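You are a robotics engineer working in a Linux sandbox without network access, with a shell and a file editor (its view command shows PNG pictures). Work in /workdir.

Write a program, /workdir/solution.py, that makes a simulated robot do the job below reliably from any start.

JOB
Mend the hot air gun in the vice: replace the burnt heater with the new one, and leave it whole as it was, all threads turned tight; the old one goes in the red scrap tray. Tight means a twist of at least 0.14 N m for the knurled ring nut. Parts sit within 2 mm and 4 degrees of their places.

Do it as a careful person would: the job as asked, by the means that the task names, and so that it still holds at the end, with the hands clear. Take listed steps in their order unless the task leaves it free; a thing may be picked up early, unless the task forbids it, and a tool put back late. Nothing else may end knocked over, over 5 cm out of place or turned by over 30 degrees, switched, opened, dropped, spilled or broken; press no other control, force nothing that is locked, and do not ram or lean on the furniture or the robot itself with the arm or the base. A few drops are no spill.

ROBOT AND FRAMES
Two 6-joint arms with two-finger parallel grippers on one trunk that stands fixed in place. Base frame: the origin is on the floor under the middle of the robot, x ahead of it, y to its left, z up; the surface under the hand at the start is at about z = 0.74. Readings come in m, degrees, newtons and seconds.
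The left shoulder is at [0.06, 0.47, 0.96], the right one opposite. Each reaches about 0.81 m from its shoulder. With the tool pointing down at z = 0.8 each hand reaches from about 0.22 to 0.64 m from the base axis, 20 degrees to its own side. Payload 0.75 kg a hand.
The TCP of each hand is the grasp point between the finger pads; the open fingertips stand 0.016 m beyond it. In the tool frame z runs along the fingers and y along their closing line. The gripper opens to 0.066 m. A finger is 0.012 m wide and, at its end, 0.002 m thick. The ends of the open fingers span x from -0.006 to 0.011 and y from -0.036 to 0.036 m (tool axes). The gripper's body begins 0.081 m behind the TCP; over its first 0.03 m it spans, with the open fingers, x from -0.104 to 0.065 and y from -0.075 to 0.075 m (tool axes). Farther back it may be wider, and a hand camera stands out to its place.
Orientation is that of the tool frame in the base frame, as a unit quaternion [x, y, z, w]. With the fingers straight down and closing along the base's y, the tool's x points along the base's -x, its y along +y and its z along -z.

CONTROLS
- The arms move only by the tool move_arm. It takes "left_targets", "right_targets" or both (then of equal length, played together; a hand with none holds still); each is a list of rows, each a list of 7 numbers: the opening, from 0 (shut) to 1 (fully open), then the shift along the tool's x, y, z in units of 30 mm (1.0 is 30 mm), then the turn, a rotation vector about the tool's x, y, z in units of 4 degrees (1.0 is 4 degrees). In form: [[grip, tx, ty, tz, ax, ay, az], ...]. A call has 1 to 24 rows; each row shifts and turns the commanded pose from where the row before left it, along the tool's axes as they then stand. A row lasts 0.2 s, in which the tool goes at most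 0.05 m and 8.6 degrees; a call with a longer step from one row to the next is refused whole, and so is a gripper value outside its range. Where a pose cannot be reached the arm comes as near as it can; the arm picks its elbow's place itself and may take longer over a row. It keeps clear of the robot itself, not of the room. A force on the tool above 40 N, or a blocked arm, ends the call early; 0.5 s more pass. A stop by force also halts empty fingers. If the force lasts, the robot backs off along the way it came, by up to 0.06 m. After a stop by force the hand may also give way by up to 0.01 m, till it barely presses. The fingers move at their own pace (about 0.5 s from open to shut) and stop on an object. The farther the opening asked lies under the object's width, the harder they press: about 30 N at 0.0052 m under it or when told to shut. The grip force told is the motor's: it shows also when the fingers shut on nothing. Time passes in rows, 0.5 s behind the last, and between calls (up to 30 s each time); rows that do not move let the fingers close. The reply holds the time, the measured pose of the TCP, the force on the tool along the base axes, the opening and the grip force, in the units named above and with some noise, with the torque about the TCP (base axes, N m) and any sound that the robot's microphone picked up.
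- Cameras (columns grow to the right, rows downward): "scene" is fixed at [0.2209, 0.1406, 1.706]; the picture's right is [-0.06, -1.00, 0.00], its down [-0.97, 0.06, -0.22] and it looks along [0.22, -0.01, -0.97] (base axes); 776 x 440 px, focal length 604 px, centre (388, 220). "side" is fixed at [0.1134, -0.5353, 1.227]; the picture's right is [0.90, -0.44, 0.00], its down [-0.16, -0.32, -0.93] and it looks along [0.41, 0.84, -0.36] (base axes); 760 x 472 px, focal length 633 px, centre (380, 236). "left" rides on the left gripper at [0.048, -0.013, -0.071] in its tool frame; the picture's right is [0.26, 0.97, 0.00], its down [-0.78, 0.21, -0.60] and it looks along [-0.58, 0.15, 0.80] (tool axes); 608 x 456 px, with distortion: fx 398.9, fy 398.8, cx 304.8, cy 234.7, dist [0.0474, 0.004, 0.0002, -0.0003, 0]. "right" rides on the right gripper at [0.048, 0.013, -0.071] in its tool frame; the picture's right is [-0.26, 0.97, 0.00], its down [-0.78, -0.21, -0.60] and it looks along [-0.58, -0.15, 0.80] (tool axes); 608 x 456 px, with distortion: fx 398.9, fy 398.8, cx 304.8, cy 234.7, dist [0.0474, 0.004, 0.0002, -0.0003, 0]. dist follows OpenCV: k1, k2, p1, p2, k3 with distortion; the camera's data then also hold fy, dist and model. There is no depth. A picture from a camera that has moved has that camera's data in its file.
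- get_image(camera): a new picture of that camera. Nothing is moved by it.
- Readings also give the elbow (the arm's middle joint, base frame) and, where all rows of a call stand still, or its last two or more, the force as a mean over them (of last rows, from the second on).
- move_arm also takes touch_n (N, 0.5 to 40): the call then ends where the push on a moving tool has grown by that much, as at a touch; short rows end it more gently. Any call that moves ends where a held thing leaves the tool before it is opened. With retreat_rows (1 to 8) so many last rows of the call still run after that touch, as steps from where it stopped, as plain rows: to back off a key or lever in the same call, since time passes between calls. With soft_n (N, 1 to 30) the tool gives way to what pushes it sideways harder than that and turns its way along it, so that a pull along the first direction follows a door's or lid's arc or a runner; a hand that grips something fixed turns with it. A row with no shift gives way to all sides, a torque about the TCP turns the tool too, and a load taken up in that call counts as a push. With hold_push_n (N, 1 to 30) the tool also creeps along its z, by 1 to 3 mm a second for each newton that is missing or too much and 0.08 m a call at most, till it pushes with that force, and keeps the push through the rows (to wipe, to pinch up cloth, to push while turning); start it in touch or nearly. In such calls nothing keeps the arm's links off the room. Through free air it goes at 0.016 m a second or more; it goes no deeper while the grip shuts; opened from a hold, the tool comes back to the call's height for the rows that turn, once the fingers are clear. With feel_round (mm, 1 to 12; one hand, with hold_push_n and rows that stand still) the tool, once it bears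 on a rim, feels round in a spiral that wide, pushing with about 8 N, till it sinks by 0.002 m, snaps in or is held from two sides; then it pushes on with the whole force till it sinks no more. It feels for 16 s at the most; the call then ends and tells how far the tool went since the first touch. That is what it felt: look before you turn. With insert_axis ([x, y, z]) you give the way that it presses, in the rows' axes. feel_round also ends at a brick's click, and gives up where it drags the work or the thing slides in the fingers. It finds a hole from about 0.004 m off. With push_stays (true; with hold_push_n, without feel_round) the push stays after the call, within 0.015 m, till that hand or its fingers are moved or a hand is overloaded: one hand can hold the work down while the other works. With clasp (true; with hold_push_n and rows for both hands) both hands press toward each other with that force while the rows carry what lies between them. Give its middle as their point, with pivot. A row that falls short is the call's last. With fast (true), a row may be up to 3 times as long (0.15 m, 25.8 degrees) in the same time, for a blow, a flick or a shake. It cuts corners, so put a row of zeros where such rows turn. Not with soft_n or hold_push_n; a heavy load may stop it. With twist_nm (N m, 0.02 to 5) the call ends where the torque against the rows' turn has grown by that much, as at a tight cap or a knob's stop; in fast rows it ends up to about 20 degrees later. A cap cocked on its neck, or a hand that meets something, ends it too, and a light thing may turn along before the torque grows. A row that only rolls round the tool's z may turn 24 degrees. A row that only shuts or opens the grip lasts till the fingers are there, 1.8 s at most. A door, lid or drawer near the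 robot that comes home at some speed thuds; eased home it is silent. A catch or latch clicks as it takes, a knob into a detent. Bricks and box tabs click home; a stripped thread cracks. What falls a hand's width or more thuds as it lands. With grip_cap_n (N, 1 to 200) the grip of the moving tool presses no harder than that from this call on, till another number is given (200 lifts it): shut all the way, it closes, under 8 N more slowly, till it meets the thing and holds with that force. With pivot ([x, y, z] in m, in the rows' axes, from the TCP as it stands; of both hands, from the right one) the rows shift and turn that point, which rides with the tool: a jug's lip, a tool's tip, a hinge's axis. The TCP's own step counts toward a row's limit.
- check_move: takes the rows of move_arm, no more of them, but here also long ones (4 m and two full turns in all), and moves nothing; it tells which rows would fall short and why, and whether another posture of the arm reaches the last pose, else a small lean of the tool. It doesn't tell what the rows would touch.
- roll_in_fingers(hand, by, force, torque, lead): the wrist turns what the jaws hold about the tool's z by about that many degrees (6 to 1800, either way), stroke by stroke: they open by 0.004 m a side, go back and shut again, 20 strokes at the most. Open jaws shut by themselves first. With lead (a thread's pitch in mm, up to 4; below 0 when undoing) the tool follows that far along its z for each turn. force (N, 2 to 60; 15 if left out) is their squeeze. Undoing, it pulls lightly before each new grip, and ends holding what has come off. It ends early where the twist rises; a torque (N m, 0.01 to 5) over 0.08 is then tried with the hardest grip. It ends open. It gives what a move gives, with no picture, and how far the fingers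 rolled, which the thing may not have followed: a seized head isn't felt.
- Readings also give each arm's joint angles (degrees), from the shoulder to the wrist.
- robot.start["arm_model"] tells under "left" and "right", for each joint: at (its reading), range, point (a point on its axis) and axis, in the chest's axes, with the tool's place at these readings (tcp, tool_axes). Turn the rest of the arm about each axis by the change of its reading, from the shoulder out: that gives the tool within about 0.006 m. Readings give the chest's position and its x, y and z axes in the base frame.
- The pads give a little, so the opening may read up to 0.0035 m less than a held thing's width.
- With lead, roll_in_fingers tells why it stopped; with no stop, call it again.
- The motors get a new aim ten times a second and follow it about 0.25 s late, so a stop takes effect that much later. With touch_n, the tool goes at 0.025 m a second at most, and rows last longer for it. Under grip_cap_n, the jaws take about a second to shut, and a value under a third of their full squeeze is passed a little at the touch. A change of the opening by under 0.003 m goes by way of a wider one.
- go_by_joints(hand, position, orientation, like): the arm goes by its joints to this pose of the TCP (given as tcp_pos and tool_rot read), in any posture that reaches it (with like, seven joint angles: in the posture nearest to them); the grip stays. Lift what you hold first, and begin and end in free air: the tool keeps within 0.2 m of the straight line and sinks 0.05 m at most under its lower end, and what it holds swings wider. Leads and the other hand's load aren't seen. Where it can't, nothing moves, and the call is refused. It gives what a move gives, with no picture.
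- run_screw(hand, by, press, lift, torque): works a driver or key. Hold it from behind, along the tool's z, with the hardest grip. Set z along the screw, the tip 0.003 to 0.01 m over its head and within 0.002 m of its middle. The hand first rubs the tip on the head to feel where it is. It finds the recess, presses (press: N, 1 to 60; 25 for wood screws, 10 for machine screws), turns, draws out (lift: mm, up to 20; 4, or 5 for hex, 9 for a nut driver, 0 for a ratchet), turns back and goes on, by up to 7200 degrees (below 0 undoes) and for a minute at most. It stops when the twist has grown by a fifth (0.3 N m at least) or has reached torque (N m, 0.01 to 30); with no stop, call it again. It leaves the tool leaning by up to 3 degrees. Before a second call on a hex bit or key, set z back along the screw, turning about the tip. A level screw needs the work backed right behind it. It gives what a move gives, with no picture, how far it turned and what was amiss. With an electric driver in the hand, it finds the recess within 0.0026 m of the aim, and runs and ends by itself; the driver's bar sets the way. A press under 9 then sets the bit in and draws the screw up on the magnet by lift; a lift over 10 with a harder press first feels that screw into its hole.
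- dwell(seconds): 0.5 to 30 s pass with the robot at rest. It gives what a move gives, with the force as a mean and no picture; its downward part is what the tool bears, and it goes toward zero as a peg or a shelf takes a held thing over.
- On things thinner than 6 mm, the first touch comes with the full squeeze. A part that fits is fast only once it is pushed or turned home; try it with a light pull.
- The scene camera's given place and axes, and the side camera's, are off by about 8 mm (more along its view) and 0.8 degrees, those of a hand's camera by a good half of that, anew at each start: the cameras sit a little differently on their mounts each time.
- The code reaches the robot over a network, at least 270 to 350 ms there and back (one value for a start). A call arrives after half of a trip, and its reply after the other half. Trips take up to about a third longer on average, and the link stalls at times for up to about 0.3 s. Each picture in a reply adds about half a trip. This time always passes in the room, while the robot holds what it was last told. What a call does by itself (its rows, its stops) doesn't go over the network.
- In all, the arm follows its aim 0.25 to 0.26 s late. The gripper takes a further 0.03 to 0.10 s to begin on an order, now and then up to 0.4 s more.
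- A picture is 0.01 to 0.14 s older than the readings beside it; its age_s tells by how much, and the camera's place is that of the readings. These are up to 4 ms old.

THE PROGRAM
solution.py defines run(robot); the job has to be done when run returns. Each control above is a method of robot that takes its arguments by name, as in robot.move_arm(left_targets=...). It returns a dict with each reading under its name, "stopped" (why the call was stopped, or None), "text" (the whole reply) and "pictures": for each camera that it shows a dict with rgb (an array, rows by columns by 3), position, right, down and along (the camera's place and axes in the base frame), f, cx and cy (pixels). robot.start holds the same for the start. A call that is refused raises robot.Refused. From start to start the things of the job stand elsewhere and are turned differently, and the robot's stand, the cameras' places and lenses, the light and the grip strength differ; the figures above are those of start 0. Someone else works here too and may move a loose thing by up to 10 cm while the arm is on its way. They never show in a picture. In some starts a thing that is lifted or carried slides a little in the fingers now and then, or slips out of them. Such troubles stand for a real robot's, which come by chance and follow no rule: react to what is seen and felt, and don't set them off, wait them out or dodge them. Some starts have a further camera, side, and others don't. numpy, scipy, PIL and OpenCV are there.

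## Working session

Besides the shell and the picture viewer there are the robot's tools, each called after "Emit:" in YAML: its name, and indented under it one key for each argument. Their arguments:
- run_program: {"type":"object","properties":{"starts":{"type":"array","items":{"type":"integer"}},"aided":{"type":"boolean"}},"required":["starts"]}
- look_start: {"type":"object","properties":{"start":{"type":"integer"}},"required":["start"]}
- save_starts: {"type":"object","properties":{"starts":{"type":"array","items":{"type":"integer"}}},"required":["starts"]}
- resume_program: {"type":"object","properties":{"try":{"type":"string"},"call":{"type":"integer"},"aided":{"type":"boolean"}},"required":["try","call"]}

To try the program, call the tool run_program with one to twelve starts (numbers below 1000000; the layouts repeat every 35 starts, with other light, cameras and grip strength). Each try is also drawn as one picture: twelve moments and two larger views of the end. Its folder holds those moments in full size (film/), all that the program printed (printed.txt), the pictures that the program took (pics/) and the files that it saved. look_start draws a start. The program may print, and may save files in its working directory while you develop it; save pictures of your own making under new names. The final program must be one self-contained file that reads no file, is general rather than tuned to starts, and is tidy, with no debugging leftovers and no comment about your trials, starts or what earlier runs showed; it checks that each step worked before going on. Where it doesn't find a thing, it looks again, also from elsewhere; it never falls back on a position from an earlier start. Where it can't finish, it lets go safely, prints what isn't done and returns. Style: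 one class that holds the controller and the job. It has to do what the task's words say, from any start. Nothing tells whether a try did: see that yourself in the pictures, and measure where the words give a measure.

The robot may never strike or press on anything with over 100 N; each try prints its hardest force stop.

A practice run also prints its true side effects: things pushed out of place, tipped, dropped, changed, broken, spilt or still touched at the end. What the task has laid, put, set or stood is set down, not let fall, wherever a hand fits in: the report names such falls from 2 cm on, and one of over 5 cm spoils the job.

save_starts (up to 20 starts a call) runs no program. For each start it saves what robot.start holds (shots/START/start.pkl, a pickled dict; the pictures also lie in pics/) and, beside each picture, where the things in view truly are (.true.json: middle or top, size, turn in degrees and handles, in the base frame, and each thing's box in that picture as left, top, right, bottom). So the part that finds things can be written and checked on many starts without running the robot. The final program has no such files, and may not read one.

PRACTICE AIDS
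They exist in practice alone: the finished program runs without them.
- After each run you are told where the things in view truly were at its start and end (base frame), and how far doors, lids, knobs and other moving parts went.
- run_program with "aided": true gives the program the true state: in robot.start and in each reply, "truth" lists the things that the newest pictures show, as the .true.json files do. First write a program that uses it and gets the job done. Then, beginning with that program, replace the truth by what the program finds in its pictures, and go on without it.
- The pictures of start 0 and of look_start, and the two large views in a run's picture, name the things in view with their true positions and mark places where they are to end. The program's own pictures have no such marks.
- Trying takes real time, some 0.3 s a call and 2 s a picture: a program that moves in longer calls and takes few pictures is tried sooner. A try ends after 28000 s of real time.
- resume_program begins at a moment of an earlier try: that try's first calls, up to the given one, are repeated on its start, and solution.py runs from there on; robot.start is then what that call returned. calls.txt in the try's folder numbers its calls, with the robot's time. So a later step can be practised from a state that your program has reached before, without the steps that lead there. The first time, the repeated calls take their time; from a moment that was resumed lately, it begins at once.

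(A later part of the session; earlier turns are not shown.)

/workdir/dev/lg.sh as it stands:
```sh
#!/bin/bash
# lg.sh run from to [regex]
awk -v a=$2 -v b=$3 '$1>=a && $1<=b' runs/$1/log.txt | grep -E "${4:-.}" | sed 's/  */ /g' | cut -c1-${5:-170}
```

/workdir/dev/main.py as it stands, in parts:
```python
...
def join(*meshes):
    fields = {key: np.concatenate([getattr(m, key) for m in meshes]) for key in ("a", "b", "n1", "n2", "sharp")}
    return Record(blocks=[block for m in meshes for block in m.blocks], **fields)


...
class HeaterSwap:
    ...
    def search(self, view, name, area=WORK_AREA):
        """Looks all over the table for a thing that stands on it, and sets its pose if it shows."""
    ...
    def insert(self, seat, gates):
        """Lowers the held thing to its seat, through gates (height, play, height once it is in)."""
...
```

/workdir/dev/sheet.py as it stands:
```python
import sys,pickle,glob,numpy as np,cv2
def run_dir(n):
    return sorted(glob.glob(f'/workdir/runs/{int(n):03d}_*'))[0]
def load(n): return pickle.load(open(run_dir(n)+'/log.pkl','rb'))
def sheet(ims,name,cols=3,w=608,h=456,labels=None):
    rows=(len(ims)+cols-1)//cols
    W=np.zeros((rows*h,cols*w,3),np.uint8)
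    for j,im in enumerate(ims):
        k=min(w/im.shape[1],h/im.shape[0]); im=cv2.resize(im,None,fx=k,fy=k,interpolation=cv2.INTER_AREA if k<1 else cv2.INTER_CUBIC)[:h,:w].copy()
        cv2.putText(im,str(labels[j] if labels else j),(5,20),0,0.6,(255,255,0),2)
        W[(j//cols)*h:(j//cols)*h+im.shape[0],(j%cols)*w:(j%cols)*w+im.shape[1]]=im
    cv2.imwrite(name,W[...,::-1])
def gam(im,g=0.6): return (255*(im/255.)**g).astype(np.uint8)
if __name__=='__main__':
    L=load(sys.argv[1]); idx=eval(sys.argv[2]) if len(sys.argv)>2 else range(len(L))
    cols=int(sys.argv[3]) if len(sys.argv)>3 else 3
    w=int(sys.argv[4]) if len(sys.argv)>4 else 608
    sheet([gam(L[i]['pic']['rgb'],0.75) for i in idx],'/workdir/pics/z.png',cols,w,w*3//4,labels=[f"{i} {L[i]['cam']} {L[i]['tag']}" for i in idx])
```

```bash
cd /workdir; cat > dev/dig.py <<'E'
import sys,glob,re,numpy as np
for d in sorted(glob.glob(f'/workdir/runs/{sys.argv[1]}*'),key=lambda s:int(s.split('start')[1])):
    L=open(d+'/log.txt').read().split('\n')
    st=[(l.split()[2],float(l.split()[4])) for l in L if '=====' in l]
    dur=' '.join(f"{a[0][:5]}{b[1]-a[1]:.0f}" for a,b in zip(st,st[1:]))
    tq=[float(re.search(r'tq (\S+)',l)[1]) for l in L if ' tq ' in l]
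    fails=[l.split()[0] for l in L if 'FAIL' in l]; wide=[l.split()[0]+re.search(r' (\w+):',l)[1][:3] for l in L if 'WIDE' in l]
    snd=[l.split()[0]+':'+l.split('heard: ')[1][:14].strip("']") for l in L if 'heard' in l]
    other=[l[:70] for l in L if '!!' in l and 'heard' not in l and 'torque grew' not in l]
    fz=max([float(re.search(r'F \[\S+ \S+ (\S+)\]',l)[1]) for l in L if 'nudge' in l] or [0])
    print(d.split('/')[-1][4:],dur,'| tq',max(tq or [0]),'fz',fz,'| FAIL',fails,'WIDE',wide,snd,other,[l for l in L if 'TROUBLE' in l])
E
python3 dev/dig.py 024 | tr -d "'"
```

```text
start9 surve28 undo_80 park_36 scrap41 fit_n70 refit111 tight136 | tq 0.51 fz 3.5 | FAIL [] WIDE [] [72:pop, 113:snap] [] []
start10 surve28 undo_71 park_44 scrap44 fit_n70 refit135 tight95 | tq 0.5 fz 6.3 | FAIL [] WIDE [133tub, 180tub] [72:pop, 116:snap] [] []
start11 surve27 undo_77 park_37 scrap43 fit_n103 refit138 tight135 | tq 0.54 fz 3.7 | FAIL [] WIDE [116new] [69:pop, 121:snap] [] []
start12 surve25 undo_78 park_38 scrap40 fit_n79 refit130 tight107 | tq 0.68 fz 3.6 | FAIL [] WIDE [] [73:pop, 120:snap] [] []
start13 surve27 undo_71 park_38 scrap58 fit_n80 refit115 tight109 | tq 0.46 fz 4.3 | FAIL [] WIDE [177tub] [75:pop, 120:snap] [] []
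start15 surve25 undo_73 park_38 scrap40 fit_n90 refit116 tight102 | tq 0.58 fz 4.4 | FAIL [] WIDE [75old] [71:pop, 123:snap] [] []
start16 surve27 undo_77 park_36 scrap43 fit_n68 refit154 tight114 | tq 0.59 fz 6.9 | FAIL [] WIDE [] [71:pop, 113:snap] [] []
start18 surve27 undo_76 park_32 scrap39 fit_n79 refit123 tight114 | tq 0.46 fz 5.7 | FAIL [] WIDE [] [70:pop, 119:snap] [] []
start19 surve27 undo_71 park_44 scrap41 fit_n63 refit128 tight110 | tq 0.48 fz 3.6 | FAIL [] WIDE [174tub] [73:pop, 114:snap] [] []
start20 surve27 undo_75 park_44 scrap40 fit_n72 refit130 tight102 | tq 0.51 fz 3.8 | FAIL [] WIDE [177tub] [44:pop, 72:snap, 73:pop, 115:snap] [] []
```

View /workdir/runs/024_start11/film.png

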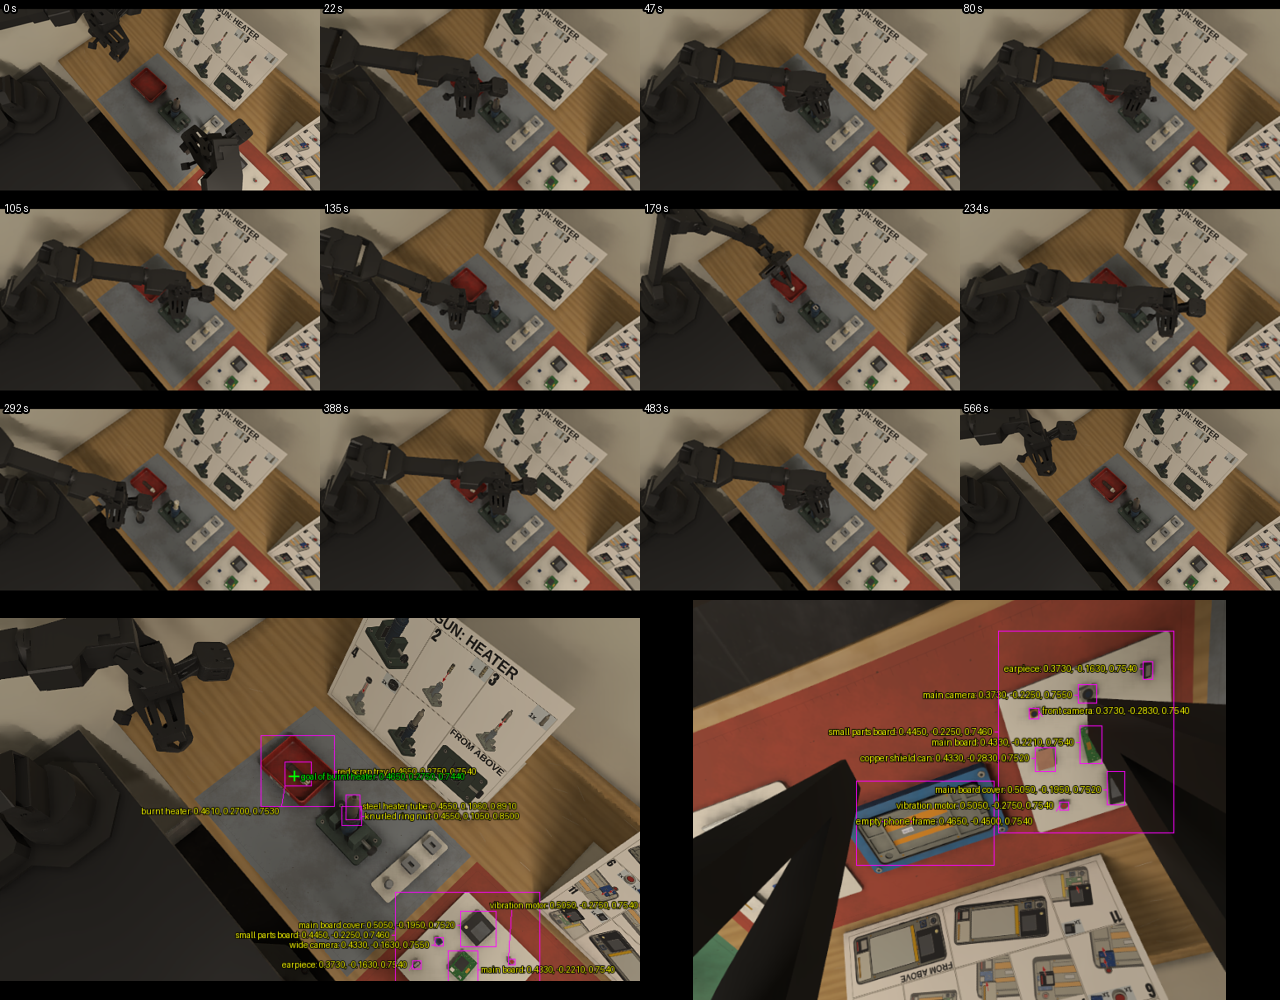

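Emit:
run_program:
  starts: [21,22,23,25,26,27,28,29,30,31,32,33]
  aided: true

```text
start 21: the program ran to its end; ended at 497 s after 234 calls; force stops 0; side effects: none; picture: runs/025_start21/film.png
truly, at the start (base frame, m): steel heater tube middle [0.455, 0.155, 0.891], turned -90.0 degrees; new heater middle [0.375, 0.029, 0.782], turned -91.0 degrees; knurled ring nut middle [0.455, 0.155, 0.85], turned -90.0 degrees; scrap top [0.465, 0.325, 0.744], turned -87.0 degrees; heater stand middle [0.375, 0.029, 0.753], turned -91.0 degrees; earpiece middle [0.373, -0.113, 0.754], turned -95.0 degrees; wide camera middle [0.433, -0.113, 0.755], turned -98.0 degrees; main camera middle [0.373, -0.175, 0.755], turned -84.0 degrees; red scrap tray middle [0.465, 0.325, 0.754], turned -87.0 degrees; main board middle [0.433, -0.171, 0.754], turned -87.0 degrees; small parts board middle [0.445, -0.175, 0.746], turned -90.0 degrees; front camera middle [0.373, -0.233, 0.754], turned -86.0 degrees; main board cover middle [0.505, -0.145, 0.752], turned -93.0 degrees; vibration motor middle [0.505, -0.225, 0.754], turned -90.0 degrees
truly, at the end (base frame, m): steel heater tube middle [0.455, 0.155, 0.891], turned -86.0 degrees; new heater middle [0.455, 0.155, 0.871], turned -90.0 degrees; knurled ring nut middle [0.455, 0.155, 0.85], turned 107.0 degrees; burnt heater middle [0.46, 0.315, 0.753], turned -178.0 degrees; scrap top [0.465, 0.325, 0.744], turned -87.0 degrees; red scrap tray middle [0.465, 0.325, 0.754], turned -87.0 degrees; front camera middle [0.373, -0.233, 0.754], turned -86.0 degrees; main camera middle [0.373, -0.175, 0.755], turned -84.0 degrees; copper shield can middle [0.433, -0.233, 0.752], turned -94.0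 degrees; empty phone frame middle [0.465, -0.4, 0.754], turned -90.0 degrees; main board middle [0.433, -0.171, 0.754], turned -87.0 degrees; earpiece middle [0.373, -0.113, 0.754], turned -95.0 degrees; small parts board middle [0.445, -0.175, 0.746], turned -90.0 degrees; vibration motor middle [0.505, -0.225, 0.754], turned -90.0 degrees; wide camera middle [0.433, -0.113, 0.755], turned -98.0 degrees; main board cover middle [0.505, -0.145, 0.752], turned -93.0 degrees
Done.

start 22: the program ran to its end; ended at 499 s after 229 calls; force stops 0; side effects: none; picture: runs/025_start22/film.png
truly, at the start (base frame, m): steel heater tube middle [0.405, 0.205, 0.891], turned -90.0 degrees; new heater middle [0.375, 0.037, 0.782], turned -103.0 degrees; knurled ring nut middle [0.405, 0.205, 0.85], turned -90.0 degrees; scrap top [0.415, 0.375, 0.744], turned -87.0 degrees; earpiece middle [0.323, -0.063, 0.754], turned -95.0 degrees; wide camera middle [0.383, -0.063, 0.755], turned -98.0 degrees; heater stand middle [0.375, 0.037, 0.753], turned -103.0 degrees; main camera middle [0.323, -0.125, 0.755], turned -84.0 degrees; main board middle [0.383, -0.121, 0.754], turned -87.0 degrees; small parts board middle [0.395, -0.125, 0.746], turned -90.0 degrees; front camera middle [0.323, -0.183, 0.754], turned -86.0 degrees; main board cover middle [0.455, -0.095, 0.752], turned -93.0 degrees; copper shield can middle [0.383, -0.183, 0.752], turned -94.0 degrees; vibration motor middle [0.455, -0.175, 0.754], turned -90.0 degrees; red scrap tray middle [0.415, 0.375, 0.754], turned -87.0 degrees
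truly, at the end (base frame, m): steel heater tube middle [0.404, 0.205, 0.891], turned -87.0 degrees; new heater middle [0.405, 0.205, 0.871], turned -90.0 degrees; knurled ring nut middle [0.405, 0.205, 0.85], turned 97.0 degrees; burnt heater middle [0.409, 0.369, 0.753], turned -176.0 degrees; scrap top [0.415, 0.375, 0.744], turned -87.0 degrees; red scrap tray middle [0.415, 0.375, 0.754], turned -87.0 degrees; empty phone frame middle [0.415, -0.35, 0.754], turned -90.0 degrees; front camera middle [0.323, -0.183, 0.754], turned -86.0 degrees; copper shield can middle [0.383, -0.183, 0.752], turned -94.0 degrees; main camera middle [0.323, -0.125, 0.755], turned -84.0 degrees; main board middle [0.383, -0.121, 0.754], turned -87.0 degrees; battery parts board middle [0.395, -0.575, 0.746], turned -90.0 degrees; small parts board middle [0.395, -0.125, 0.746], turned -90.0 degrees; earpiece middle [0.323, -0.063, 0.754], turned -95.0 degrees; wide camera middle [0.383, -0.063, 0.755], turned -98.0 degrees; heater stand middle [0.376, 0.037, 0.753], turned -103.0 degrees
Done.

start 23: the program ran to its end; ended at 269 s after 133 calls; force stops 0; side effects: none; picture: runs/025_start23/film.png
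truly, at the start (base frame, m): steel heater tube middle [0.505, 0.155, 0.891], turned -90.0 degrees; new heater middle [0.45, 0.011, 0.782], turned -69.0 degrees; knurled ring nut middle [0.505, 0.155, 0.85], turned -90.0 degrees; scrap top [0.515, 0.325, 0.744], turned -87.0 degrees; earpiece middle [0.423, -0.113, 0.754], turned -95.0 degrees; heater stand middle [0.45, 0.011, 0.753], turned -69.0 degrees; wide camera middle [0.483, -0.113, 0.755], turned -98.0 degrees; main board middle [0.483, -0.171, 0.754], turned -87.0 degrees; small parts board middle [0.495, -0.175, 0.746], turned -90.0 degrees; main board cover middle [0.555, -0.145, 0.752], turned -93.0 degrees; red scrap tray middle [0.515, 0.325, 0.754], turned -87.0 degrees; vibration motor middle [0.555, -0.225, 0.754], turned -90.0 degrees
truly, at the end (base frame, m): steel heater tube middle [0.38, 0.218, 0.783], turned -87.0 degrees; new heater middle [0.505, 0.155, 0.871], turned -90.0 degrees; knurled ring nut middle [0.38, 0.218, 0.747], turned 119.0 degrees; burnt heater middle [0.506, 0.316, 0.753], turned -177.0 degrees; scrap top [0.515, 0.325, 0.744], turned -87.0 degrees; red scrap tray middle [0.515, 0.325, 0.754], turned -87.0 degrees; heater stand middle [0.45, 0.011, 0.753], turned -69.0 degrees; front camera middle [0.423, -0.233, 0.754], turned -86.0 degrees; copper shield can middle [0.483, -0.233, 0.752], turned -94.0 degrees; empty phone frame middle [0.515, -0.4, 0.754], turned -90.0 degrees; earpiece middle [0.423, -0.113, 0.754], turned -95.0 degrees; wide camera middle [0.483, -0.113, 0.755], turned -98.0 degrees; main board middle [0.483, -0.171, 0.754], turned -87.0 degrees; small parts board middle [0.495, -0.175, 0.746], turned -90.0 degrees; vibration motor middle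 [0.555, -0.225, 0.754], turned -90.0 degrees; hot air gun leaflet middle [0.807, 0.179, 0.873], turned -78.0 degrees
Trouble: stopped in row 9 (left hand): the held thing left the tool; the commanded pose is now the measured one.
empt(f)
           ~~~~~~~~~~~~~~~^^^
  File "/workdir/dev/main.py", line 1275, in attempt
    action()
    ~~~~~~^^
  File "/workdir/dev/debug.py", line 94, in f
    try: action()
         ~~~~~~^^
  File "/workdir/dev/main.py", line 1255, in get_clear
    raise SystemExit("lost")
SystemExit: lost

start 25: the program ran to its end; ended at 505 s after 235 calls; force stops 0; side effects: none; picture: runs/025_start25/film.png
truly, at the start (base frame, m): steel heater tube middle [0.455, 0.105, 0.891], turned -90.0 degrees; new heater middle [0.432, -0.039, 0.782], turned -100.0 degrees; knurled ring nut middle [0.455, 0.105, 0.85], turned -90.0 degrees; scrap top [0.465, 0.275, 0.744], turned -87.0 degrees; earpiece middle [0.373, -0.163, 0.754], turned -95.0 degrees; heater stand middle [0.432, -0.039, 0.753], turned -100.0 degrees; wide camera middle [0.433, -0.163, 0.755], turned -98.0 degrees; main camera middle [0.373, -0.225, 0.755], turned -84.0 degrees; main board middle [0.433, -0.221, 0.754], turned -87.0 degrees; red scrap tray middle [0.465, 0.275, 0.754], turned -87.0 degrees; small parts board middle [0.445, -0.225, 0.746], turned -90.0 degrees; main board cover middle [0.505, -0.195, 0.752], turned -93.0 degrees; front camera middle [0.373, -0.283, 0.754], turned -86.0 degrees; copper shield can middle [0.433, -0.283, 0.752], turned -94.0 degrees; vibration motor middle [0.505, -0.275, 0.754], turned -90.0 degrees
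truly, at the end (base frame, m): steel heater tube middle [0.456, 0.105, 0.891], turned -89.0 degrees; new heater middle [0.455, 0.105, 0.871], turned -90.0 degrees; knurled ring nut middle [0.455, 0.105, 0.85], turned 100.0 degrees; burnt heater middle [0.461, 0.269, 0.753], turned -177.0 degrees; scrap top [0.466, 0.274, 0.744], turned -87.0 degrees; front camera middle [0.373, -0.283, 0.754], turned -86.0 degrees; main camera middle [0.373, -0.225, 0.755], turned -84.0 degrees; red scrap tray middle [0.466, 0.274, 0.754], turned -87.0 degrees; copper shield can middle [0.433, -0.283, 0.752], turned -94.0 degrees; main board middle [0.433, -0.221, 0.754], turned -87.0 degrees; earpiece middle [0.373, -0.163, 0.754], turned -95.0 degrees; empty phone frame middle [0.465, -0.45, 0.754], turned -90.0 degrees; small parts board middle [0.445, -0.225, 0.746], turned -90.0 degrees; wide camera middle [0.433, -0.163, 0.755], turned -98.0 degrees; vibration motor middle [0.505, -0.275, 0.754], turned -90.0 degrees; main board cover middle [0.505, -0.195, 0.752], turned -93.0 degrees
Done.

start 26: the program ran to its end; ended at 129 s after 59 calls; force stops 0; side effects: hg tube is still touched; picture: runs/025_start26/film.png
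truly, at the start (base frame, m): steel heater tube middle [0.505, 0.155, 0.891], turned -90.0 degrees; new heater middle [0.439, 0.015, 0.782], turned -123.0 degrees; knurled ring nut middle [0.505, 0.155, 0.85], turned -90.0 degrees; scrap top [0.515, 0.325, 0.744], turned -87.0 degrees; heater stand middle [0.439, 0.015, 0.753], turned -123.0 degrees; earpiece middle [0.423, -0.113, 0.754], turned -95.0 degrees; main camera middle [0.423, -0.175, 0.755], turned -84.0 degrees; wide camera middle [0.483, -0.113, 0.755], turned -98.0 degrees; main board middle [0.483, -0.171, 0.754], turned -87.0 degrees; front camera middle [0.423, -0.233, 0.754], turned -86.0 degrees; small parts board middle [0.495, -0.175, 0.746], turned -90.0 degrees; main board cover middle [0.555, -0.145, 0.752], turned -93.0 degrees; copper shield can middle [0.483, -0.233, 0.752], turned -94.0 degrees; vibration motor middle [0.555, -0.225, 0.754], turned -90.0 degrees; red scrap tray middle [0.515, 0.325, 0.754], turned -87.0 degrees
truly, at the end (base frame, m): steel heater tube middle [0.505, 0.155, 0.92], turned -81.0 degrees; new heater middle [0.439, 0.015, 0.782], turned -123.0 degrees; knurled ring nut middle [0.506, 0.155, 0.879], turned 118.0 degrees; scrap top [0.515, 0.325, 0.744], turned -87.0 degrees; heater stand middle [0.439, 0.015, 0.753], turned -123.0 degrees; red scrap tray middle [0.515, 0.325, 0.754], turned -87.0 degrees; hot air gun leaflet middle [0.775, 0.249, 0.873], turned -102.0 degrees; wide camera middle [0.483, -0.113, 0.755], turned -98.0 degrees; front camera middle [0.423, -0.233, 0.754], turned -86.0 degrees; earpiece middle [0.423, -0.113, 0.754], turned -95.0 degrees; main board cover middle [0.555, -0.145, 0.752], turned -93.0 degrees; main camera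 middle [0.423, -0.175, 0.755], turned -84.0 degrees; copper shield can middle [0.483, -0.233, 0.752], turned -94.0 degrees; empty phone frame middle [0.515, -0.4, 0.754], turned -90.0 degrees; main board middle [0.483, -0.171, 0.754], turned -87.0 degrees; small parts board middle [0.495, -0.175, 0.746], turned -90.0 degrees
Trouble: the heater tube has slipped out.
empt(f)
           ~~~~~~~~~~~~~~~^^^
  File "/workdir/dev/main.py", line 1275, in attempt
    action()
    ~~~~~~^^
  File "/workdir/dev/debug.py", line 94, in f
    try: action()
         ~~~~~~^^
  File "/workdir/dev/main.py", line 1255, in get_clear
    raise SystemExit("lost")
SystemExit: lost

start 27: the program ran to its end; ended at 494 s after 232 calls; force stops 0; side effects: none; picture: runs/025_start27/film.png
truly, at the start (base frame, m): steel heater tube middle [0.455, 0.105, 0.891], turned -90.0 degrees; new heater middle [0.44, -0.081, 0.782], turned -89.0 degrees; knurled ring nut middle [0.455, 0.105, 0.85], turned -90.0 degrees; scrap top [0.465, 0.275, 0.744], turned -87.0 degrees; earpiece middle [0.373, -0.163, 0.754], turned -95.0 degrees; main camera middle [0.373, -0.225, 0.755], turned -84.0 degrees; wide camera middle [0.433, -0.163, 0.755], turned -98.0 degrees; heater stand middle [0.44, -0.081, 0.753], turned -89.0 degrees; main board middle [0.433, -0.221, 0.754], turned -87.0 degrees; front camera middle [0.373, -0.283, 0.754], turned -86.0 degrees; small parts board middle [0.445, -0.225, 0.746], turned -90.0 degrees; main board cover middle [0.505, -0.195, 0.752], turned -93.0 degrees; copper shield can middle [0.433, -0.283, 0.752], turned -94.0 degrees; red scrap tray middle [0.465, 0.275, 0.754], turned -87.0 degrees; vibration motor middle [0.505,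 -0.275, 0.754], turned -90.0 degrees
truly, at the end (base frame, m): steel heater tube middle [0.454, 0.105, 0.891], turned -86.0 degrees; new heater middle [0.455, 0.105, 0.871], turned -91.0 degrees; knurled ring nut middle [0.455, 0.105, 0.85], turned 97.0 degrees; burnt heater middle [0.461, 0.268, 0.753], turned -176.0 degrees; scrap top [0.466, 0.275, 0.744], turned -87.0 degrees; front camera middle [0.373, -0.283, 0.754], turned -86.0 degrees; main camera middle [0.373, -0.225, 0.755], turned -84.0 degrees; red scrap tray middle [0.466, 0.275, 0.754], turned -87.0 degrees; copper shield can middle [0.433, -0.283, 0.752], turned -94.0 degrees; main board middle [0.433, -0.221, 0.754], turned -87.0 degrees; earpiece middle [0.373, -0.163, 0.754], turned -95.0 degrees; empty phone frame middle [0.465, -0.45, 0.754], turned -90.0 degrees; small parts board middle [0.445, -0.225, 0.746], turned -90.0 degrees; vibration motor middle [0.505, -0.275, 0.754], turned -90.0 degrees; wide camera middle [0.433, -0.163, 0.755], turned -98.0 degrees; main board cover middle [0.505, -0.195, 0.752], turned -93.0 degrees
Done.

start 28: the program ran to its end; ended at 110 s after 58 calls; force stops 0; side effects: none; picture: runs/025_start28/film.png
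truly, at the start (base frame, m): steel heater tube middle [0.455, 0.105, 0.891], turned -90.0 degrees; new heater middle [0.365, -0.065, 0.782], turned -81.0 degrees; knurled ring nut middle [0.455, 0.105, 0.85], turned -90.0 degrees; scrap top [0.465, 0.275, 0.744], turned -87.0 degrees; heater stand middle [0.365, -0.065, 0.753], turned -81.0 degrees; earpiece middle [0.373, -0.163, 0.754], turned -95.0 degrees; wide camera middle [0.433, -0.163, 0.755], turned -98.0 degrees; main camera middle [0.373, -0.225, 0.755], turned -84.0 degrees; main board middle [0.433, -0.221, 0.754], turned -87.0 degrees; small parts board middle [0.445, -0.225, 0.746], turned -90.0 degrees; main board cover middle [0.505, -0.195, 0.752], turned -93.0 degrees; front camera middle [0.373, -0.283, 0.754], turned -86.0 degrees; copper shield can middle [0.433, -0.283, 0.752], turned -94.0 degrees; red scrap tray middle [0.465, 0.275, 0.754], turned -87.0 degrees
truly, at the end (base frame, m): steel heater tube middle [0.455, 0.105, 0.891], turned -90.0 degrees; new heater middle [0.365, -0.065, 0.782], turned -81.0 degrees; knurled ring nut middle [0.455, 0.105, 0.85], turned -90.0 degrees; scrap top [0.465, 0.275, 0.744], turned -87.0 degrees; front camera middle [0.373, -0.283, 0.754], turned -86.0 degrees; red scrap tray middle [0.465, 0.275, 0.754], turned -87.0 degrees; main camera middle [0.373, -0.225, 0.755], turned -84.0 degrees; copper shield can middle [0.433, -0.283, 0.752], turned -94.0 degrees; main board middle [0.433, -0.221, 0.754], turned -87.0 degrees; earpiece middle [0.373, -0.163, 0.754], turned -95.0 degrees; empty phone frame middle [0.465, -0.45, 0.754], turned -90.0 degrees; small parts board middle [0.445, -0.225, 0.746], turned -90.0 degrees; vibration motor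 middle [0.505, -0.275, 0.754], turned -90.0 degrees; wide camera middle [0.433, -0.163, 0.755], turned -98.0 degrees; main board cover middle [0.505, -0.195, 0.752], turned -93.0 degrees; heater stand middle [0.365, -0.065, 0.753], turned -81.0 degrees
Trouble: the vice is not where it was.
Trouble: the vice is not where it was.
Trouble: the vice is not where it was.
Trouble: the vice is not where it was.
Not done: the burnt heater is not in the scrap tray, the new heater is not fitted, the ring nut is not tight.

start 29: the program ran to its end; ended at 506 s after 240 calls; force stops 0; side effects: none; picture: runs/025_start29/film.png
truly, at the start (base frame, m): steel heater tube middle [0.405, 0.105, 0.891], turned -90.0 degrees; new heater middle [0.348, -0.009, 0.782], turned -116.0 degrees; knurled ring nut middle [0.405, 0.105, 0.85], turned -90.0 degrees; scrap top [0.415, 0.275, 0.744], turned -87.0 degrees; heater stand middle [0.348, -0.009, 0.753], turned -116.0 degrees; earpiece middle [0.323, -0.163, 0.754], turned -95.0 degrees; wide camera middle [0.383, -0.163, 0.755], turned -98.0 degrees; main board middle [0.383, -0.221, 0.754], turned -87.0 degrees; main camera middle [0.323, -0.225, 0.755], turned -84.0 degrees; main board cover middle [0.455, -0.195, 0.752], turned -93.0 degrees; small parts board middle [0.395, -0.225, 0.746], turned -90.0 degrees; front camera middle [0.323, -0.283, 0.754], turned -86.0 degrees; copper shield can middle [0.383, -0.283, 0.752], turned -94.0 degrees; vibration motor middle [0.455, -0.275, 0.754], turned -90.0 degrees; hot air gun leaflet middle [0.634, 0.162, 0.873], turned -90.0 degrees; red scrap tray middle [0.415, 0.275, 0.754], turned -87.0 degrees
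truly, at the end (base frame, m): steel heater tube middle [0.405, 0.105, 0.891], turned -92.0 degrees; new heater middle [0.405, 0.105, 0.871], turned -90.0 degrees; knurled ring nut middle [0.405, 0.105, 0.85], turned 99.0 degrees; burnt heater middle [0.419, 0.269, 0.753], turned -178.0 degrees; scrap top [0.415, 0.275, 0.744], turned -87.0 degrees; front camera middle [0.323, -0.283, 0.754], turned -86.0 degrees; red scrap tray middle [0.415, 0.275, 0.754], turned -87.0 degrees; main camera middle [0.323, -0.225, 0.755], turned -84.0 degrees; copper shield can middle [0.383, -0.283, 0.752], turned -94.0 degrees; main board middle [0.383, -0.221, 0.754], turned -87.0 degrees; empty phone frame middle [0.415, -0.45, 0.754], turned -90.0 degrees; earpiece middle [0.323, -0.163, 0.754], turned -95.0 degrees; small parts board middle [0.395, -0.225, 0.746], turned -90.0 degrees; vibration motor middle [0.455, -0.275, 0.754], turned -90.0 degrees; wide camera middle [0.383, -0.163, 0.755], turned -98.0 degrees; main board cover middle [0.455, -0.195, 0.752], turned -93.0 degrees
Done.

start 30: the program ran to its end; ended at 537 s after 232 calls; force stops 0; side effects: none; picture: runs/025_start30/film.png
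truly, at the start (base frame, m): steel heater tube middle [0.455, 0.105, 0.891], turned -90.0 degrees; new heater middle [0.46, 0.001, 0.782], turned -98.0 degrees; knurled ring nut middle [0.455, 0.105, 0.85], turned -90.0 degrees; scrap top [0.465, 0.275, 0.744], turned -87.0 degrees; earpiece middle [0.373, -0.163, 0.754], turned -95.0 degrees; wide camera middle [0.433, -0.163, 0.755], turned -98.0 degrees; main camera middle [0.373, -0.225, 0.755], turned -84.0 degrees; heater stand middle [0.46, 0.001, 0.753], turned -98.0 degrees; main board middle [0.433, -0.221, 0.754], turned -87.0 degrees; small parts board middle [0.445, -0.225, 0.746], turned -90.0 degrees; main board cover middle [0.505, -0.195, 0.752], turned -93.0 degrees; front camera middle [0.373, -0.283, 0.754], turned -86.0 degrees; copper shield can middle [0.433, -0.283, 0.752], turned -94.0 degrees; vibration motor middle [0.505, -0.275, 0.754], turned -90.0 degrees; red scrap tray middle [0.465, 0.275, 0.754], turned -87.0 degrees; hot air gun leaflet middle [0.709, 0.078, 0.873], turned -86.0 degrees
truly, at the end (base frame, m): steel heater tube middle [0.455, 0.105, 0.891], turned -88.0 degrees; new heater middle [0.455, 0.105, 0.871], turned -90.0 degrees; knurled ring nut middle [0.455, 0.105, 0.85], turned 99.0 degrees; burnt heater middle [0.462, 0.271, 0.753], turned -177.0 degrees; scrap top [0.465, 0.275, 0.744], turned -87.0 degrees; front camera middle [0.373, -0.283, 0.754], turned -86.0 degrees; main camera middle [0.373, -0.225, 0.755], turned -84.0 degrees; red scrap tray middle [0.465, 0.275, 0.754], turned -87.0 degrees; copper shield can middle [0.433, -0.283, 0.752], turned -94.0 degrees; main board middle [0.433, -0.221, 0.754], turned -87.0 degrees; earpiece middle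 [0.373, -0.163, 0.754], turned -95.0 degrees; empty phone frame middle [0.465, -0.45, 0.754], turned -90.0 degrees; small parts board middle [0.445, -0.225, 0.746], turned -90.0 degrees; vibration motor middle [0.505, -0.275, 0.754], turned -90.0 degrees; wide camera middle [0.433, -0.163, 0.755], turned -98.0 degrees; main board cover middle [0.505, -0.195, 0.752], turned -93.0 degrees
Done.

start 31: the program ran to its end; ended at 535 s after 237 calls; force stops 0; side effects: none; picture: runs/025_start31/film.png
truly, at the start (base frame, m): steel heater tube middle [0.455, 0.105, 0.891], turned -90.0 degrees; new heater middle [0.476, -0.017, 0.782], turned -85.0 degrees; knurled ring nut middle [0.455, 0.105, 0.85], turned -90.0 degrees; scrap top [0.465, 0.275, 0.744], turned -87.0 degrees; earpiece middle [0.373, -0.163, 0.754], turned -95.0 degrees; wide camera middle [0.433, -0.163, 0.755], turned -98.0 degrees; main camera middle [0.373, -0.225, 0.755], turned -84.0 degrees; heater stand middle [0.476, -0.017, 0.753], turned -85.0 degrees; main board middle [0.433, -0.221, 0.754], turned -87.0 degrees; front camera middle [0.373, -0.283, 0.754], turned -86.0 degrees; small parts board middle [0.445, -0.225, 0.746], turned -90.0 degrees; main board cover middle [0.505, -0.195, 0.752], turned -93.0 degrees; copper shield can middle [0.433, -0.283, 0.752], turned -94.0 degrees; red scrap tray middle [0.465, 0.275, 0.754], turned -87.0 degrees
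truly, at the end (base frame, m): steel heater tube middle [0.454, 0.105, 0.891], turned -91.0 degrees; new heater middle [0.455, 0.105, 0.871], turned -90.0 degrees; knurled ring nut middle [0.455, 0.105, 0.85], turned 100.0 degrees; burnt heater middle [0.461, 0.265, 0.753], turned -177.0 degrees; scrap top [0.465, 0.275, 0.744], turned -87.0 degrees; front camera middle [0.373, -0.283, 0.754], turned -86.0 degrees; main camera middle [0.373, -0.225, 0.755], turned -84.0 degrees; red scrap tray middle [0.465, 0.275, 0.754], turned -87.0 degrees; copper shield can middle [0.433, -0.283, 0.752], turned -94.0 degrees; main board middle [0.433, -0.221, 0.754], turned -87.0 degrees; earpiece middle [0.373, -0.163, 0.754], turned -95.0 degrees; empty phone frame middle [0.465, -0.45, 0.754], turned -90.0 degrees; small parts board middle [0.445, -0.225, 0.746], turned -90.0 degrees; vibration motor middle [0.505, -0.275, 0.754], turned -90.0 degrees; main board cover middle [0.505, -0.195, 0.752], turned -93.0 degrees
Done.

start 32: the program ran to its end; ended at 531 s after 230 calls; force stops 0; side effects: none; picture: runs/025_start32/film.png
truly, at the start (base frame, m): steel heater tube middle [0.405, 0.105, 0.891], turned -90.0 degrees; new heater middle [0.393, -0.015, 0.782], turned -69.0 degrees; knurled ring nut middle [0.405, 0.105, 0.85], turned -90.0 degrees; scrap top [0.415, 0.275, 0.744], turned -87.0 degrees; heater stand middle [0.393, -0.015, 0.753], turned -69.0 degrees; earpiece middle [0.323, -0.163, 0.754], turned -95.0 degrees; wide camera middle [0.383, -0.163, 0.755], turned -98.0 degrees; main camera middle [0.323, -0.225, 0.755], turned -84.0 degrees; main board middle [0.383, -0.221, 0.754], turned -87.0 degrees; main board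 cover middle [0.455, -0.195, 0.752], turned -93.0 degrees; small parts board middle [0.395, -0.225, 0.746], turned -90.0 degrees; front camera middle [0.323, -0.283, 0.754], turned -86.0 degrees; copper shield can middle [0.383, -0.283, 0.752], turned -94.0 degrees; red scrap tray middle [0.415, 0.275, 0.754], turned -87.0 degrees
truly, at the end (base frame, m): steel heater tube middle [0.405, 0.105, 0.891], turned -90.0 degrees; new heater middle [0.405, 0.105, 0.871], turned -91.0 degrees; knurled ring nut middle [0.405, 0.105, 0.85], turned 103.0 degrees; burnt heater middle [0.412, 0.27, 0.753], turned -176.0 degrees; scrap top [0.416, 0.275, 0.744], turned -87.0 degrees; front camera middle [0.323, -0.283, 0.754], turned -86.0 degrees; red scrap tray middle [0.416, 0.275, 0.754], turned -87.0 degrees; main camera middle [0.323, -0.225, 0.755], turned -84.0 degrees; copper shield can middle [0.383, -0.283, 0.752], turned -94.0 degrees; main board middle [0.383, -0.221, 0.754], turned -87.0 degrees; empty phone frame middle [0.415, -0.45, 0.754], turned -90.0 degrees; earpiece middle [0.323, -0.163, 0.754], turned -95.0 degrees; small parts board middle [0.395, -0.225, 0.746], turned -90.0 degrees; vibration motor middle [0.455, -0.275, 0.754], turned -90.0 degrees; wide camera middle [0.383, -0.163, 0.755], turned -98.0 degrees; main board cover middle [0.455, -0.195, 0.752], turned -93.0 degrees
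Done.

start 33: the program ran to its end; ended at 521 s after 236 calls; force stops 0; side effects: none; picture: runs/025_start33/film.png
truly, at the start (base frame, m): steel heater tube middle [0.405, 0.105, 0.891], turned -90.0 degrees; new heater middle [0.353, -0.026, 0.782], turned -112.0 degrees; knurled ring nut middle [0.405, 0.105, 0.85], turned -90.0 degrees; scrap top [0.415, 0.275, 0.744], turned -87.0 degrees; earpiece middle [0.323, -0.163, 0.754], turned -95.0 degrees; wide camera middle [0.383, -0.163, 0.755], turned -98.0 degrees; heater stand middle [0.353, -0.026, 0.753], turned -112.0 degrees; main camera middle [0.323, -0.225, 0.755], turned -84.0 degrees; main board middle [0.383, -0.221, 0.754], turned -87.0 degrees; main board cover middle [0.455, -0.195, 0.752], turned -93.0 degrees; small parts board middle [0.395, -0.225, 0.746], turned -90.0 degrees; front camera middle [0.323, -0.283, 0.754], turned -86.0 degrees; copper shield can middle [0.383, -0.283, 0.752], turned -94.0 degrees; vibration motor middle [0.455, -0.275, 0.754], turned -90.0 degrees; red scrap tray middle [0.415, 0.275, 0.754], turned -87.0 degrees
truly, at the end (base frame, m): steel heater tube middle [0.404, 0.105, 0.891], turned -88.0 degrees; new heater middle [0.405, 0.105, 0.871], turned -90.0 degrees; knurled ring nut middle [0.405, 0.105, 0.85], turned 107.0 degrees; burnt heater middle [0.407, 0.269, 0.753], turned -176.0 degrees; scrap top [0.415, 0.275, 0.744], turned -87.0 degrees; front camera middle [0.323, -0.283, 0.754], turned -86.0 degrees; red scrap tray middle [0.415, 0.275, 0.754], turned -87.0 degrees; copper shield can middle [0.383, -0.283, 0.752], turned -94.0 degrees; main camera middle [0.323, -0.225, 0.755], turned -84.0 degrees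; main board middle [0.383, -0.221, 0.754], turned -87.0 degrees; empty phone frame middle [0.415, -0.45, 0.754], turned -90.0 degrees; earpiece middle [0.323, -0.163, 0.754], turned -95.0 degrees; small parts board middle [0.395, -0.225, 0.746], turned -90.0 degrees; vibration motor middle [0.455, -0.275, 0.754], turned -90.0 degrees; wide camera middle [0.383, -0.163, 0.755], turned -98.0 degrees; main board cover middle [0.455, -0.195, 0.752], turned -93.0 degrees
Done.
```

```bash
cd /workdir; python3 dev/dig.py 025 | tr -d "'" | cut -c1-260; echo; dev/lg.sh 025_start23 122 135 "" 200 | head -24; echo; dev/lg.sh 025_start26 52 60 "" 200 | head -16; echo; dev/lg.sh 025_start28 0 22 "" 170
```

```text
start21 surve26 undo_76 park_35 scrap42 fit_n71 refit125 tight116 | tq 0.4 fz 2.8 | FAIL [] WIDE [78tra, 177tub, 179tub] [72:pop, 117:snap] [] []
start22 surve25 undo_71 park_36 scrap49 fit_n79 refit129 tight103 | tq 0.6 fz 3.5 | FAIL [] WIDE [75old, 102new] [71:pop, 116:snap] [] []
start23 surve25 undo_73 park_38 scrap39 fit_n69 | tq 0 fz 7.8 | FAIL [] WIDE [111new] [72:pop, 115:snap] [131   !! stopped in row 9 (left hand): the held thing left the tool; t] [131 TROUBLE refit_tube stopped in row 9 (left hand): the held thing left the tool
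start25 surve26 undo_81 park_33 scrap44 fit_n88 refit114 tight113 | tq 0.44 fz 5.1 | FAIL [] WIDE [] [72:pop, 123:snap] [] []
start26 surve25 undo_83 | tq 0 fz -0.4 | FAIL [] WIDE [] [] [] [57 TROUBLE park_tube the heater tube has slipped out]
start27 surve25 undo_76 park_47 scrap38 fit_n89 refit113 tight98 | tq 0.54 fz 10.0 | FAIL [] WIDE [121new, 123new, 183tub] [74:pop, 125:snap] [] []
start28 surve28 surve26 surve26 surve26 | tq 0 fz 0 | FAIL [11, 12, 25, 26, 39, 40, 53, 54] WIDE [] [] [] [12 TROUBLE survey the vice is not where it was, 26 TROUBLE survey the vice is not where it was, 40 TROUBLE survey the vice is not where it was, 54 TROUBL
start29 surve24 undo_71 park_32 scrap45 fit_n90 refit131 tight107 | tq 0.44 fz 4.4 | FAIL [] WIDE [] [70:pop, 123:snap] [] []
start30 surve26 undo_73 park_37 scrap42 fit_n105 refit138 tight109 | tq 0.42 fz 4.5 | FAIL [] WIDE [] [69:pop, 126:snap] [] []
start31 surve25 undo_76 park_40 scrap45 fit_n87 refit139 tight117 | tq 0.44 fz 3.5 | FAIL [] WIDE [177tub] [73:pop, 123:snap] [] []
start32 surve26 undo_75 park_37 scrap46 fit_n66 refit159 tight116 | tq 0.47 fz 8.8 | FAIL [] WIDE [] [73:pop, 114:snap] [] []
start33 surve25 undo_70 park_33 scrap44 fit_n78 refit155 tight110 | tq 0.4 fz 3.6 | FAIL [] WIDE [181tub] [68:pop, 116:snap] [] []

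123 go [370.5 218.7 839.9] h-39 t4 err [1.9 -0.8 1.4] 0.3 2s F [2.6 -1.8 1.3]
124 fol OK 0.67/0.69 n251 s1 tube:0.73 nut:0.61 D[-0.1 0.3 -0.5 -1.6 2.2 2.2] tube[-3.0 2.6 -0.0] t0.1/0 nut[-2.7 2.5 0.1] t0.2/0 
125 go [373.4 216.4 790.0] h-39 t4 err [-2.1 -0.6 -0.2] 0.4 4s F [-3.3 3.7 0.9]
126 fol OK 0.72/0.72 n387 s2 tube:0.77 nut:0.66 D[-0.1 0.4 -0.5 -1.6 2.2 2.2] tube[-2.8 2.4 -0.0] t0.1/0 nut[-2.4 2.3 -0.2] t0.2/0 
127 nudge [-1.9 -0.6 -1.0] -> [-0.3 -0.2 -0.4] aimz 0.3 F [-5.3 3.5 1.0] 
127 go [373.6 216.2 790.0] h-39 t4 err [-0.3 -0.2 -0.4] 0.1 4s F [-5.3 3.5 1.0]
128 grip 0.0208 27.9
129 go [374.2 216.7 820.1] h-39 t4 err [0.2 -1.1 -1.6] 0.3 3s F [0.9 -2.4 0.3]
130 fol OK 0.71/0.71 n364 s1 tube:0.76 nut:0.66 D[-0.1 0.4 -0.5 -1.6 2.2 2.2] tube[-1.8 1.8 0.1] t0.1/0 nut[-2.8 1.8 0.9] t0.1/0 H[-5.3 0.4 -49.4]
131 !! stopped in row 9 (left hand): the held thing left the tool; the commanded pose is now the measured one []
131 TROUBLE refit_tube stopped in row 9 (left hand): the held thing left the tool; the commanded pose is now the measured one
131 Traceback (most recent call last):

52 fol OK 0.71 n496 s1 vice:0.75 tube:0.70 nut:0.63 D[0.8 0.0 0.1 -3.1 0.9 1.8] tube[-4.0 3.2 0.3] t0.1/0 nut[-3.2 3.2 0.4] t0.3/0 
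53 go [503.5 157.1 898.4] h-35 t4 err [-0.3 0.4 -2.2] 0.2 4s F [-2.9 1.0 -0.7]
54 fol OK 0.70 n725 s1 vice:0.71 tube:0.73 nut:0.62 D[0.8 0.0 0.1 -3.1 0.8 1.7] tube[-4.0 3.2 0.3] t0.1/0 nut[-3.0 3.2 0.1] t0.3/0 
55 nudge [-0.3 0.8 -1.9] -> [0.2 0.2 -0.6] aimz 1.1 F [-10.8 7.4 -1.5] 
55 go [503.5 157.1 898.3] h-35 t4 err [0.2 0.2 -0.6] 0.2 4s F [-10.8 7.4 -1.5]
56 grip 0.0207 25.6
57 go [503.8 157.1 972.9] h-35 t4 err [-1.1 0.6 -1.7] 0.5 6s F [-5.5 3.8 -2.8]
57 TROUBLE park_tube the heater tube has slipped out
57 Traceback (most recent call last):

0 ===== survey t 0.0
2 go [300.0 470.0 1000.0] h0 t0 err [-0.8 -0.6 -1.9] 0.7 4s F [-1.8 -2.0 -2.9]
3 search vice True [466.3 86.1 740.0] 
3 search stand True [376.6 -82.7 740.0] stand[11.6 -17.7 -0.0]y-0 t0.0/0
3 search tray True [481.0 262.9 740.0] tray[16.0 -12.1 -0.0]y-1 t0.0/0
4 go [369.0 125.6 976.1] h-43 t0 err [-0.2 1.0 -0.0] 0.5 8s F [-0.6 0.6 -0.1]
6 see OK 0.66 n113 s4 finger a:0.52 finger b:0.74 M[3.2 -0.8 5.9 0.3 0.2 -0.4] 
8 see OK 0.77 n183 s16 finger a:0.80 finger b:0.81 M[2.9 -3.0 14.3 0.2 0.5 -0.1] 
10 see OK 0.81 n188 s2 finger a:0.81 finger b:0.81 M[3.2 -3.2 14.9 0.2 0.4 0.0] 
11 fol FAIL 0.48 n541 s4 vice:0.52 tube:0.39 nut:0.42 D[-0.0 -0.0 0.0 0.0 -0.0 0.0] tube[13.0 -15.3 0.0] t0.0/0 nut[13.0 -15.3 0.0] t0.0/0 
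12 fol FAIL 0.49 n536 s5 vice:0.56 tube:0.35 nut:0.40 D[-0.0 -0.0 0.0 0.0 -0.0 0.0] tube[13.0 -15.3 0.0] t0.0/0 nut[13.0 -15.3 0.0] t0.0/0 
12 TROUBLE survey the vice is not where it was
14 go [369.3 125.7 1016.1] h-43 t0 err [-1.4 -0.6 0.9] 0.3 3s F [-2.2 2.2 -0.8]
14 ===== survey t 27.7
16 go [300.0 470.0 1000.0] h0 t0 err [0.4 -1.1 -0.5] 1.0 4s F [0.8 -1.3 0.3]
17 search vice True [468.1 90.8 740.0] 
17 search stand True [376.5 -79.1 740.0] stand[11.5 -14.1 -0.0]y-0 t0.0/0
17 search tray True [481.6 265.1 740.0] tray[16.6 -9.9 -0.0]y-1 t0.0/0
18 go [369.2 127.4 976.1] h-43 t0 err [0.8 0.7 -0.9] 0.4 8s F [-3.2 5.3 -1.1]
20 see OK 0.75 n134 s1 finger a:0.70 finger b:0.78 M[3.5 -3.1 14.9 0.2 0.2 0.1] 
22 see OK 0.80 n184 s0 finger a:0.80 finger b:0.81 M[3.5 -3.1 14.9 0.2 0.2 0.1] 
```

```bash
cd /workdir; python3 - <<'E'
import sys,cv2,glob; sys.path.insert(0,'dev')
from sheet import sheet
fs=['025_start23/v/130','025_start23/v/132','025_start26/v/54','025_start26/v/58','025_start28/v/3','025_start28/v/11']
sheet([cv2.imread(f'runs/{f}.jpg')[...,::-1] for f in fs],'pics/z.png',3,560,420,labels=fs)
E
python3 - <<'E'
import pickle,sys
sys.path.insert(0,'/workdir/dev')
import debug
for r in ('23','26'):
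    m=pickle.load(open(f'/workdir/runs/025_start{r}/moves.pkl','rb'))[0]
    for x in m[-2:]: print(x[0],{k[5:]:v for k,v in x[3].items() if k in('left_tcp_pos','left_finger_gap','left_grasp_force','left_wrist_force')})
E
grep -v "^$" runs/025_start23/calls.txt | tail -4; ls runs/025_start23 runs/025_start23/film
```

```text
129 {'tcp_pos': [0.3756, 0.2093, 0.8195], 'wrist_force': [0.9, -2.4, 0.3], 'finger_gap': 0.0208, 'grasp_force': 27.6}
131 {'tcp_pos': [0.3758, 0.2071, 0.976], 'wrist_force': [1.2, -1.9, 3.2], 'finger_gap': 0.0, 'grasp_force': 22.2}
56 {'tcp_pos': [0.5053, 0.1532, 0.8993], 'wrist_force': [-2.3, 1.4, 0.7], 'finger_gap': 0.0207, 'grasp_force': 25.6}
57 {'tcp_pos': [0.5038, 0.1536, 0.9727], 'wrist_force': [-5.5, 3.8, -2.8], 'finger_gap': 0.008, 'grasp_force': 26.0}
130 264.5 s get_image
131 267.9 s move_arm
132 268.2 s get_image
133 268.8 s get_image
runs/025_start23:
calls.txt
ck_0.pkl
ck_119.pkl
ck_13.pkl
ck_47.pkl
ck_64.pkl
ck_83.pkl
film
film.png
log.txt
moves.pkl
pics
printed.txt
solution.py
v

runs/025_start23/film:
00_0s.png
01_16s.png
02_32s.png
03_61s.png
04_80s.png
05_100s.png
06_119s.png
07_143s.png
08_170s.png
09_213s.png
10_252s.png
11_269s.png
```

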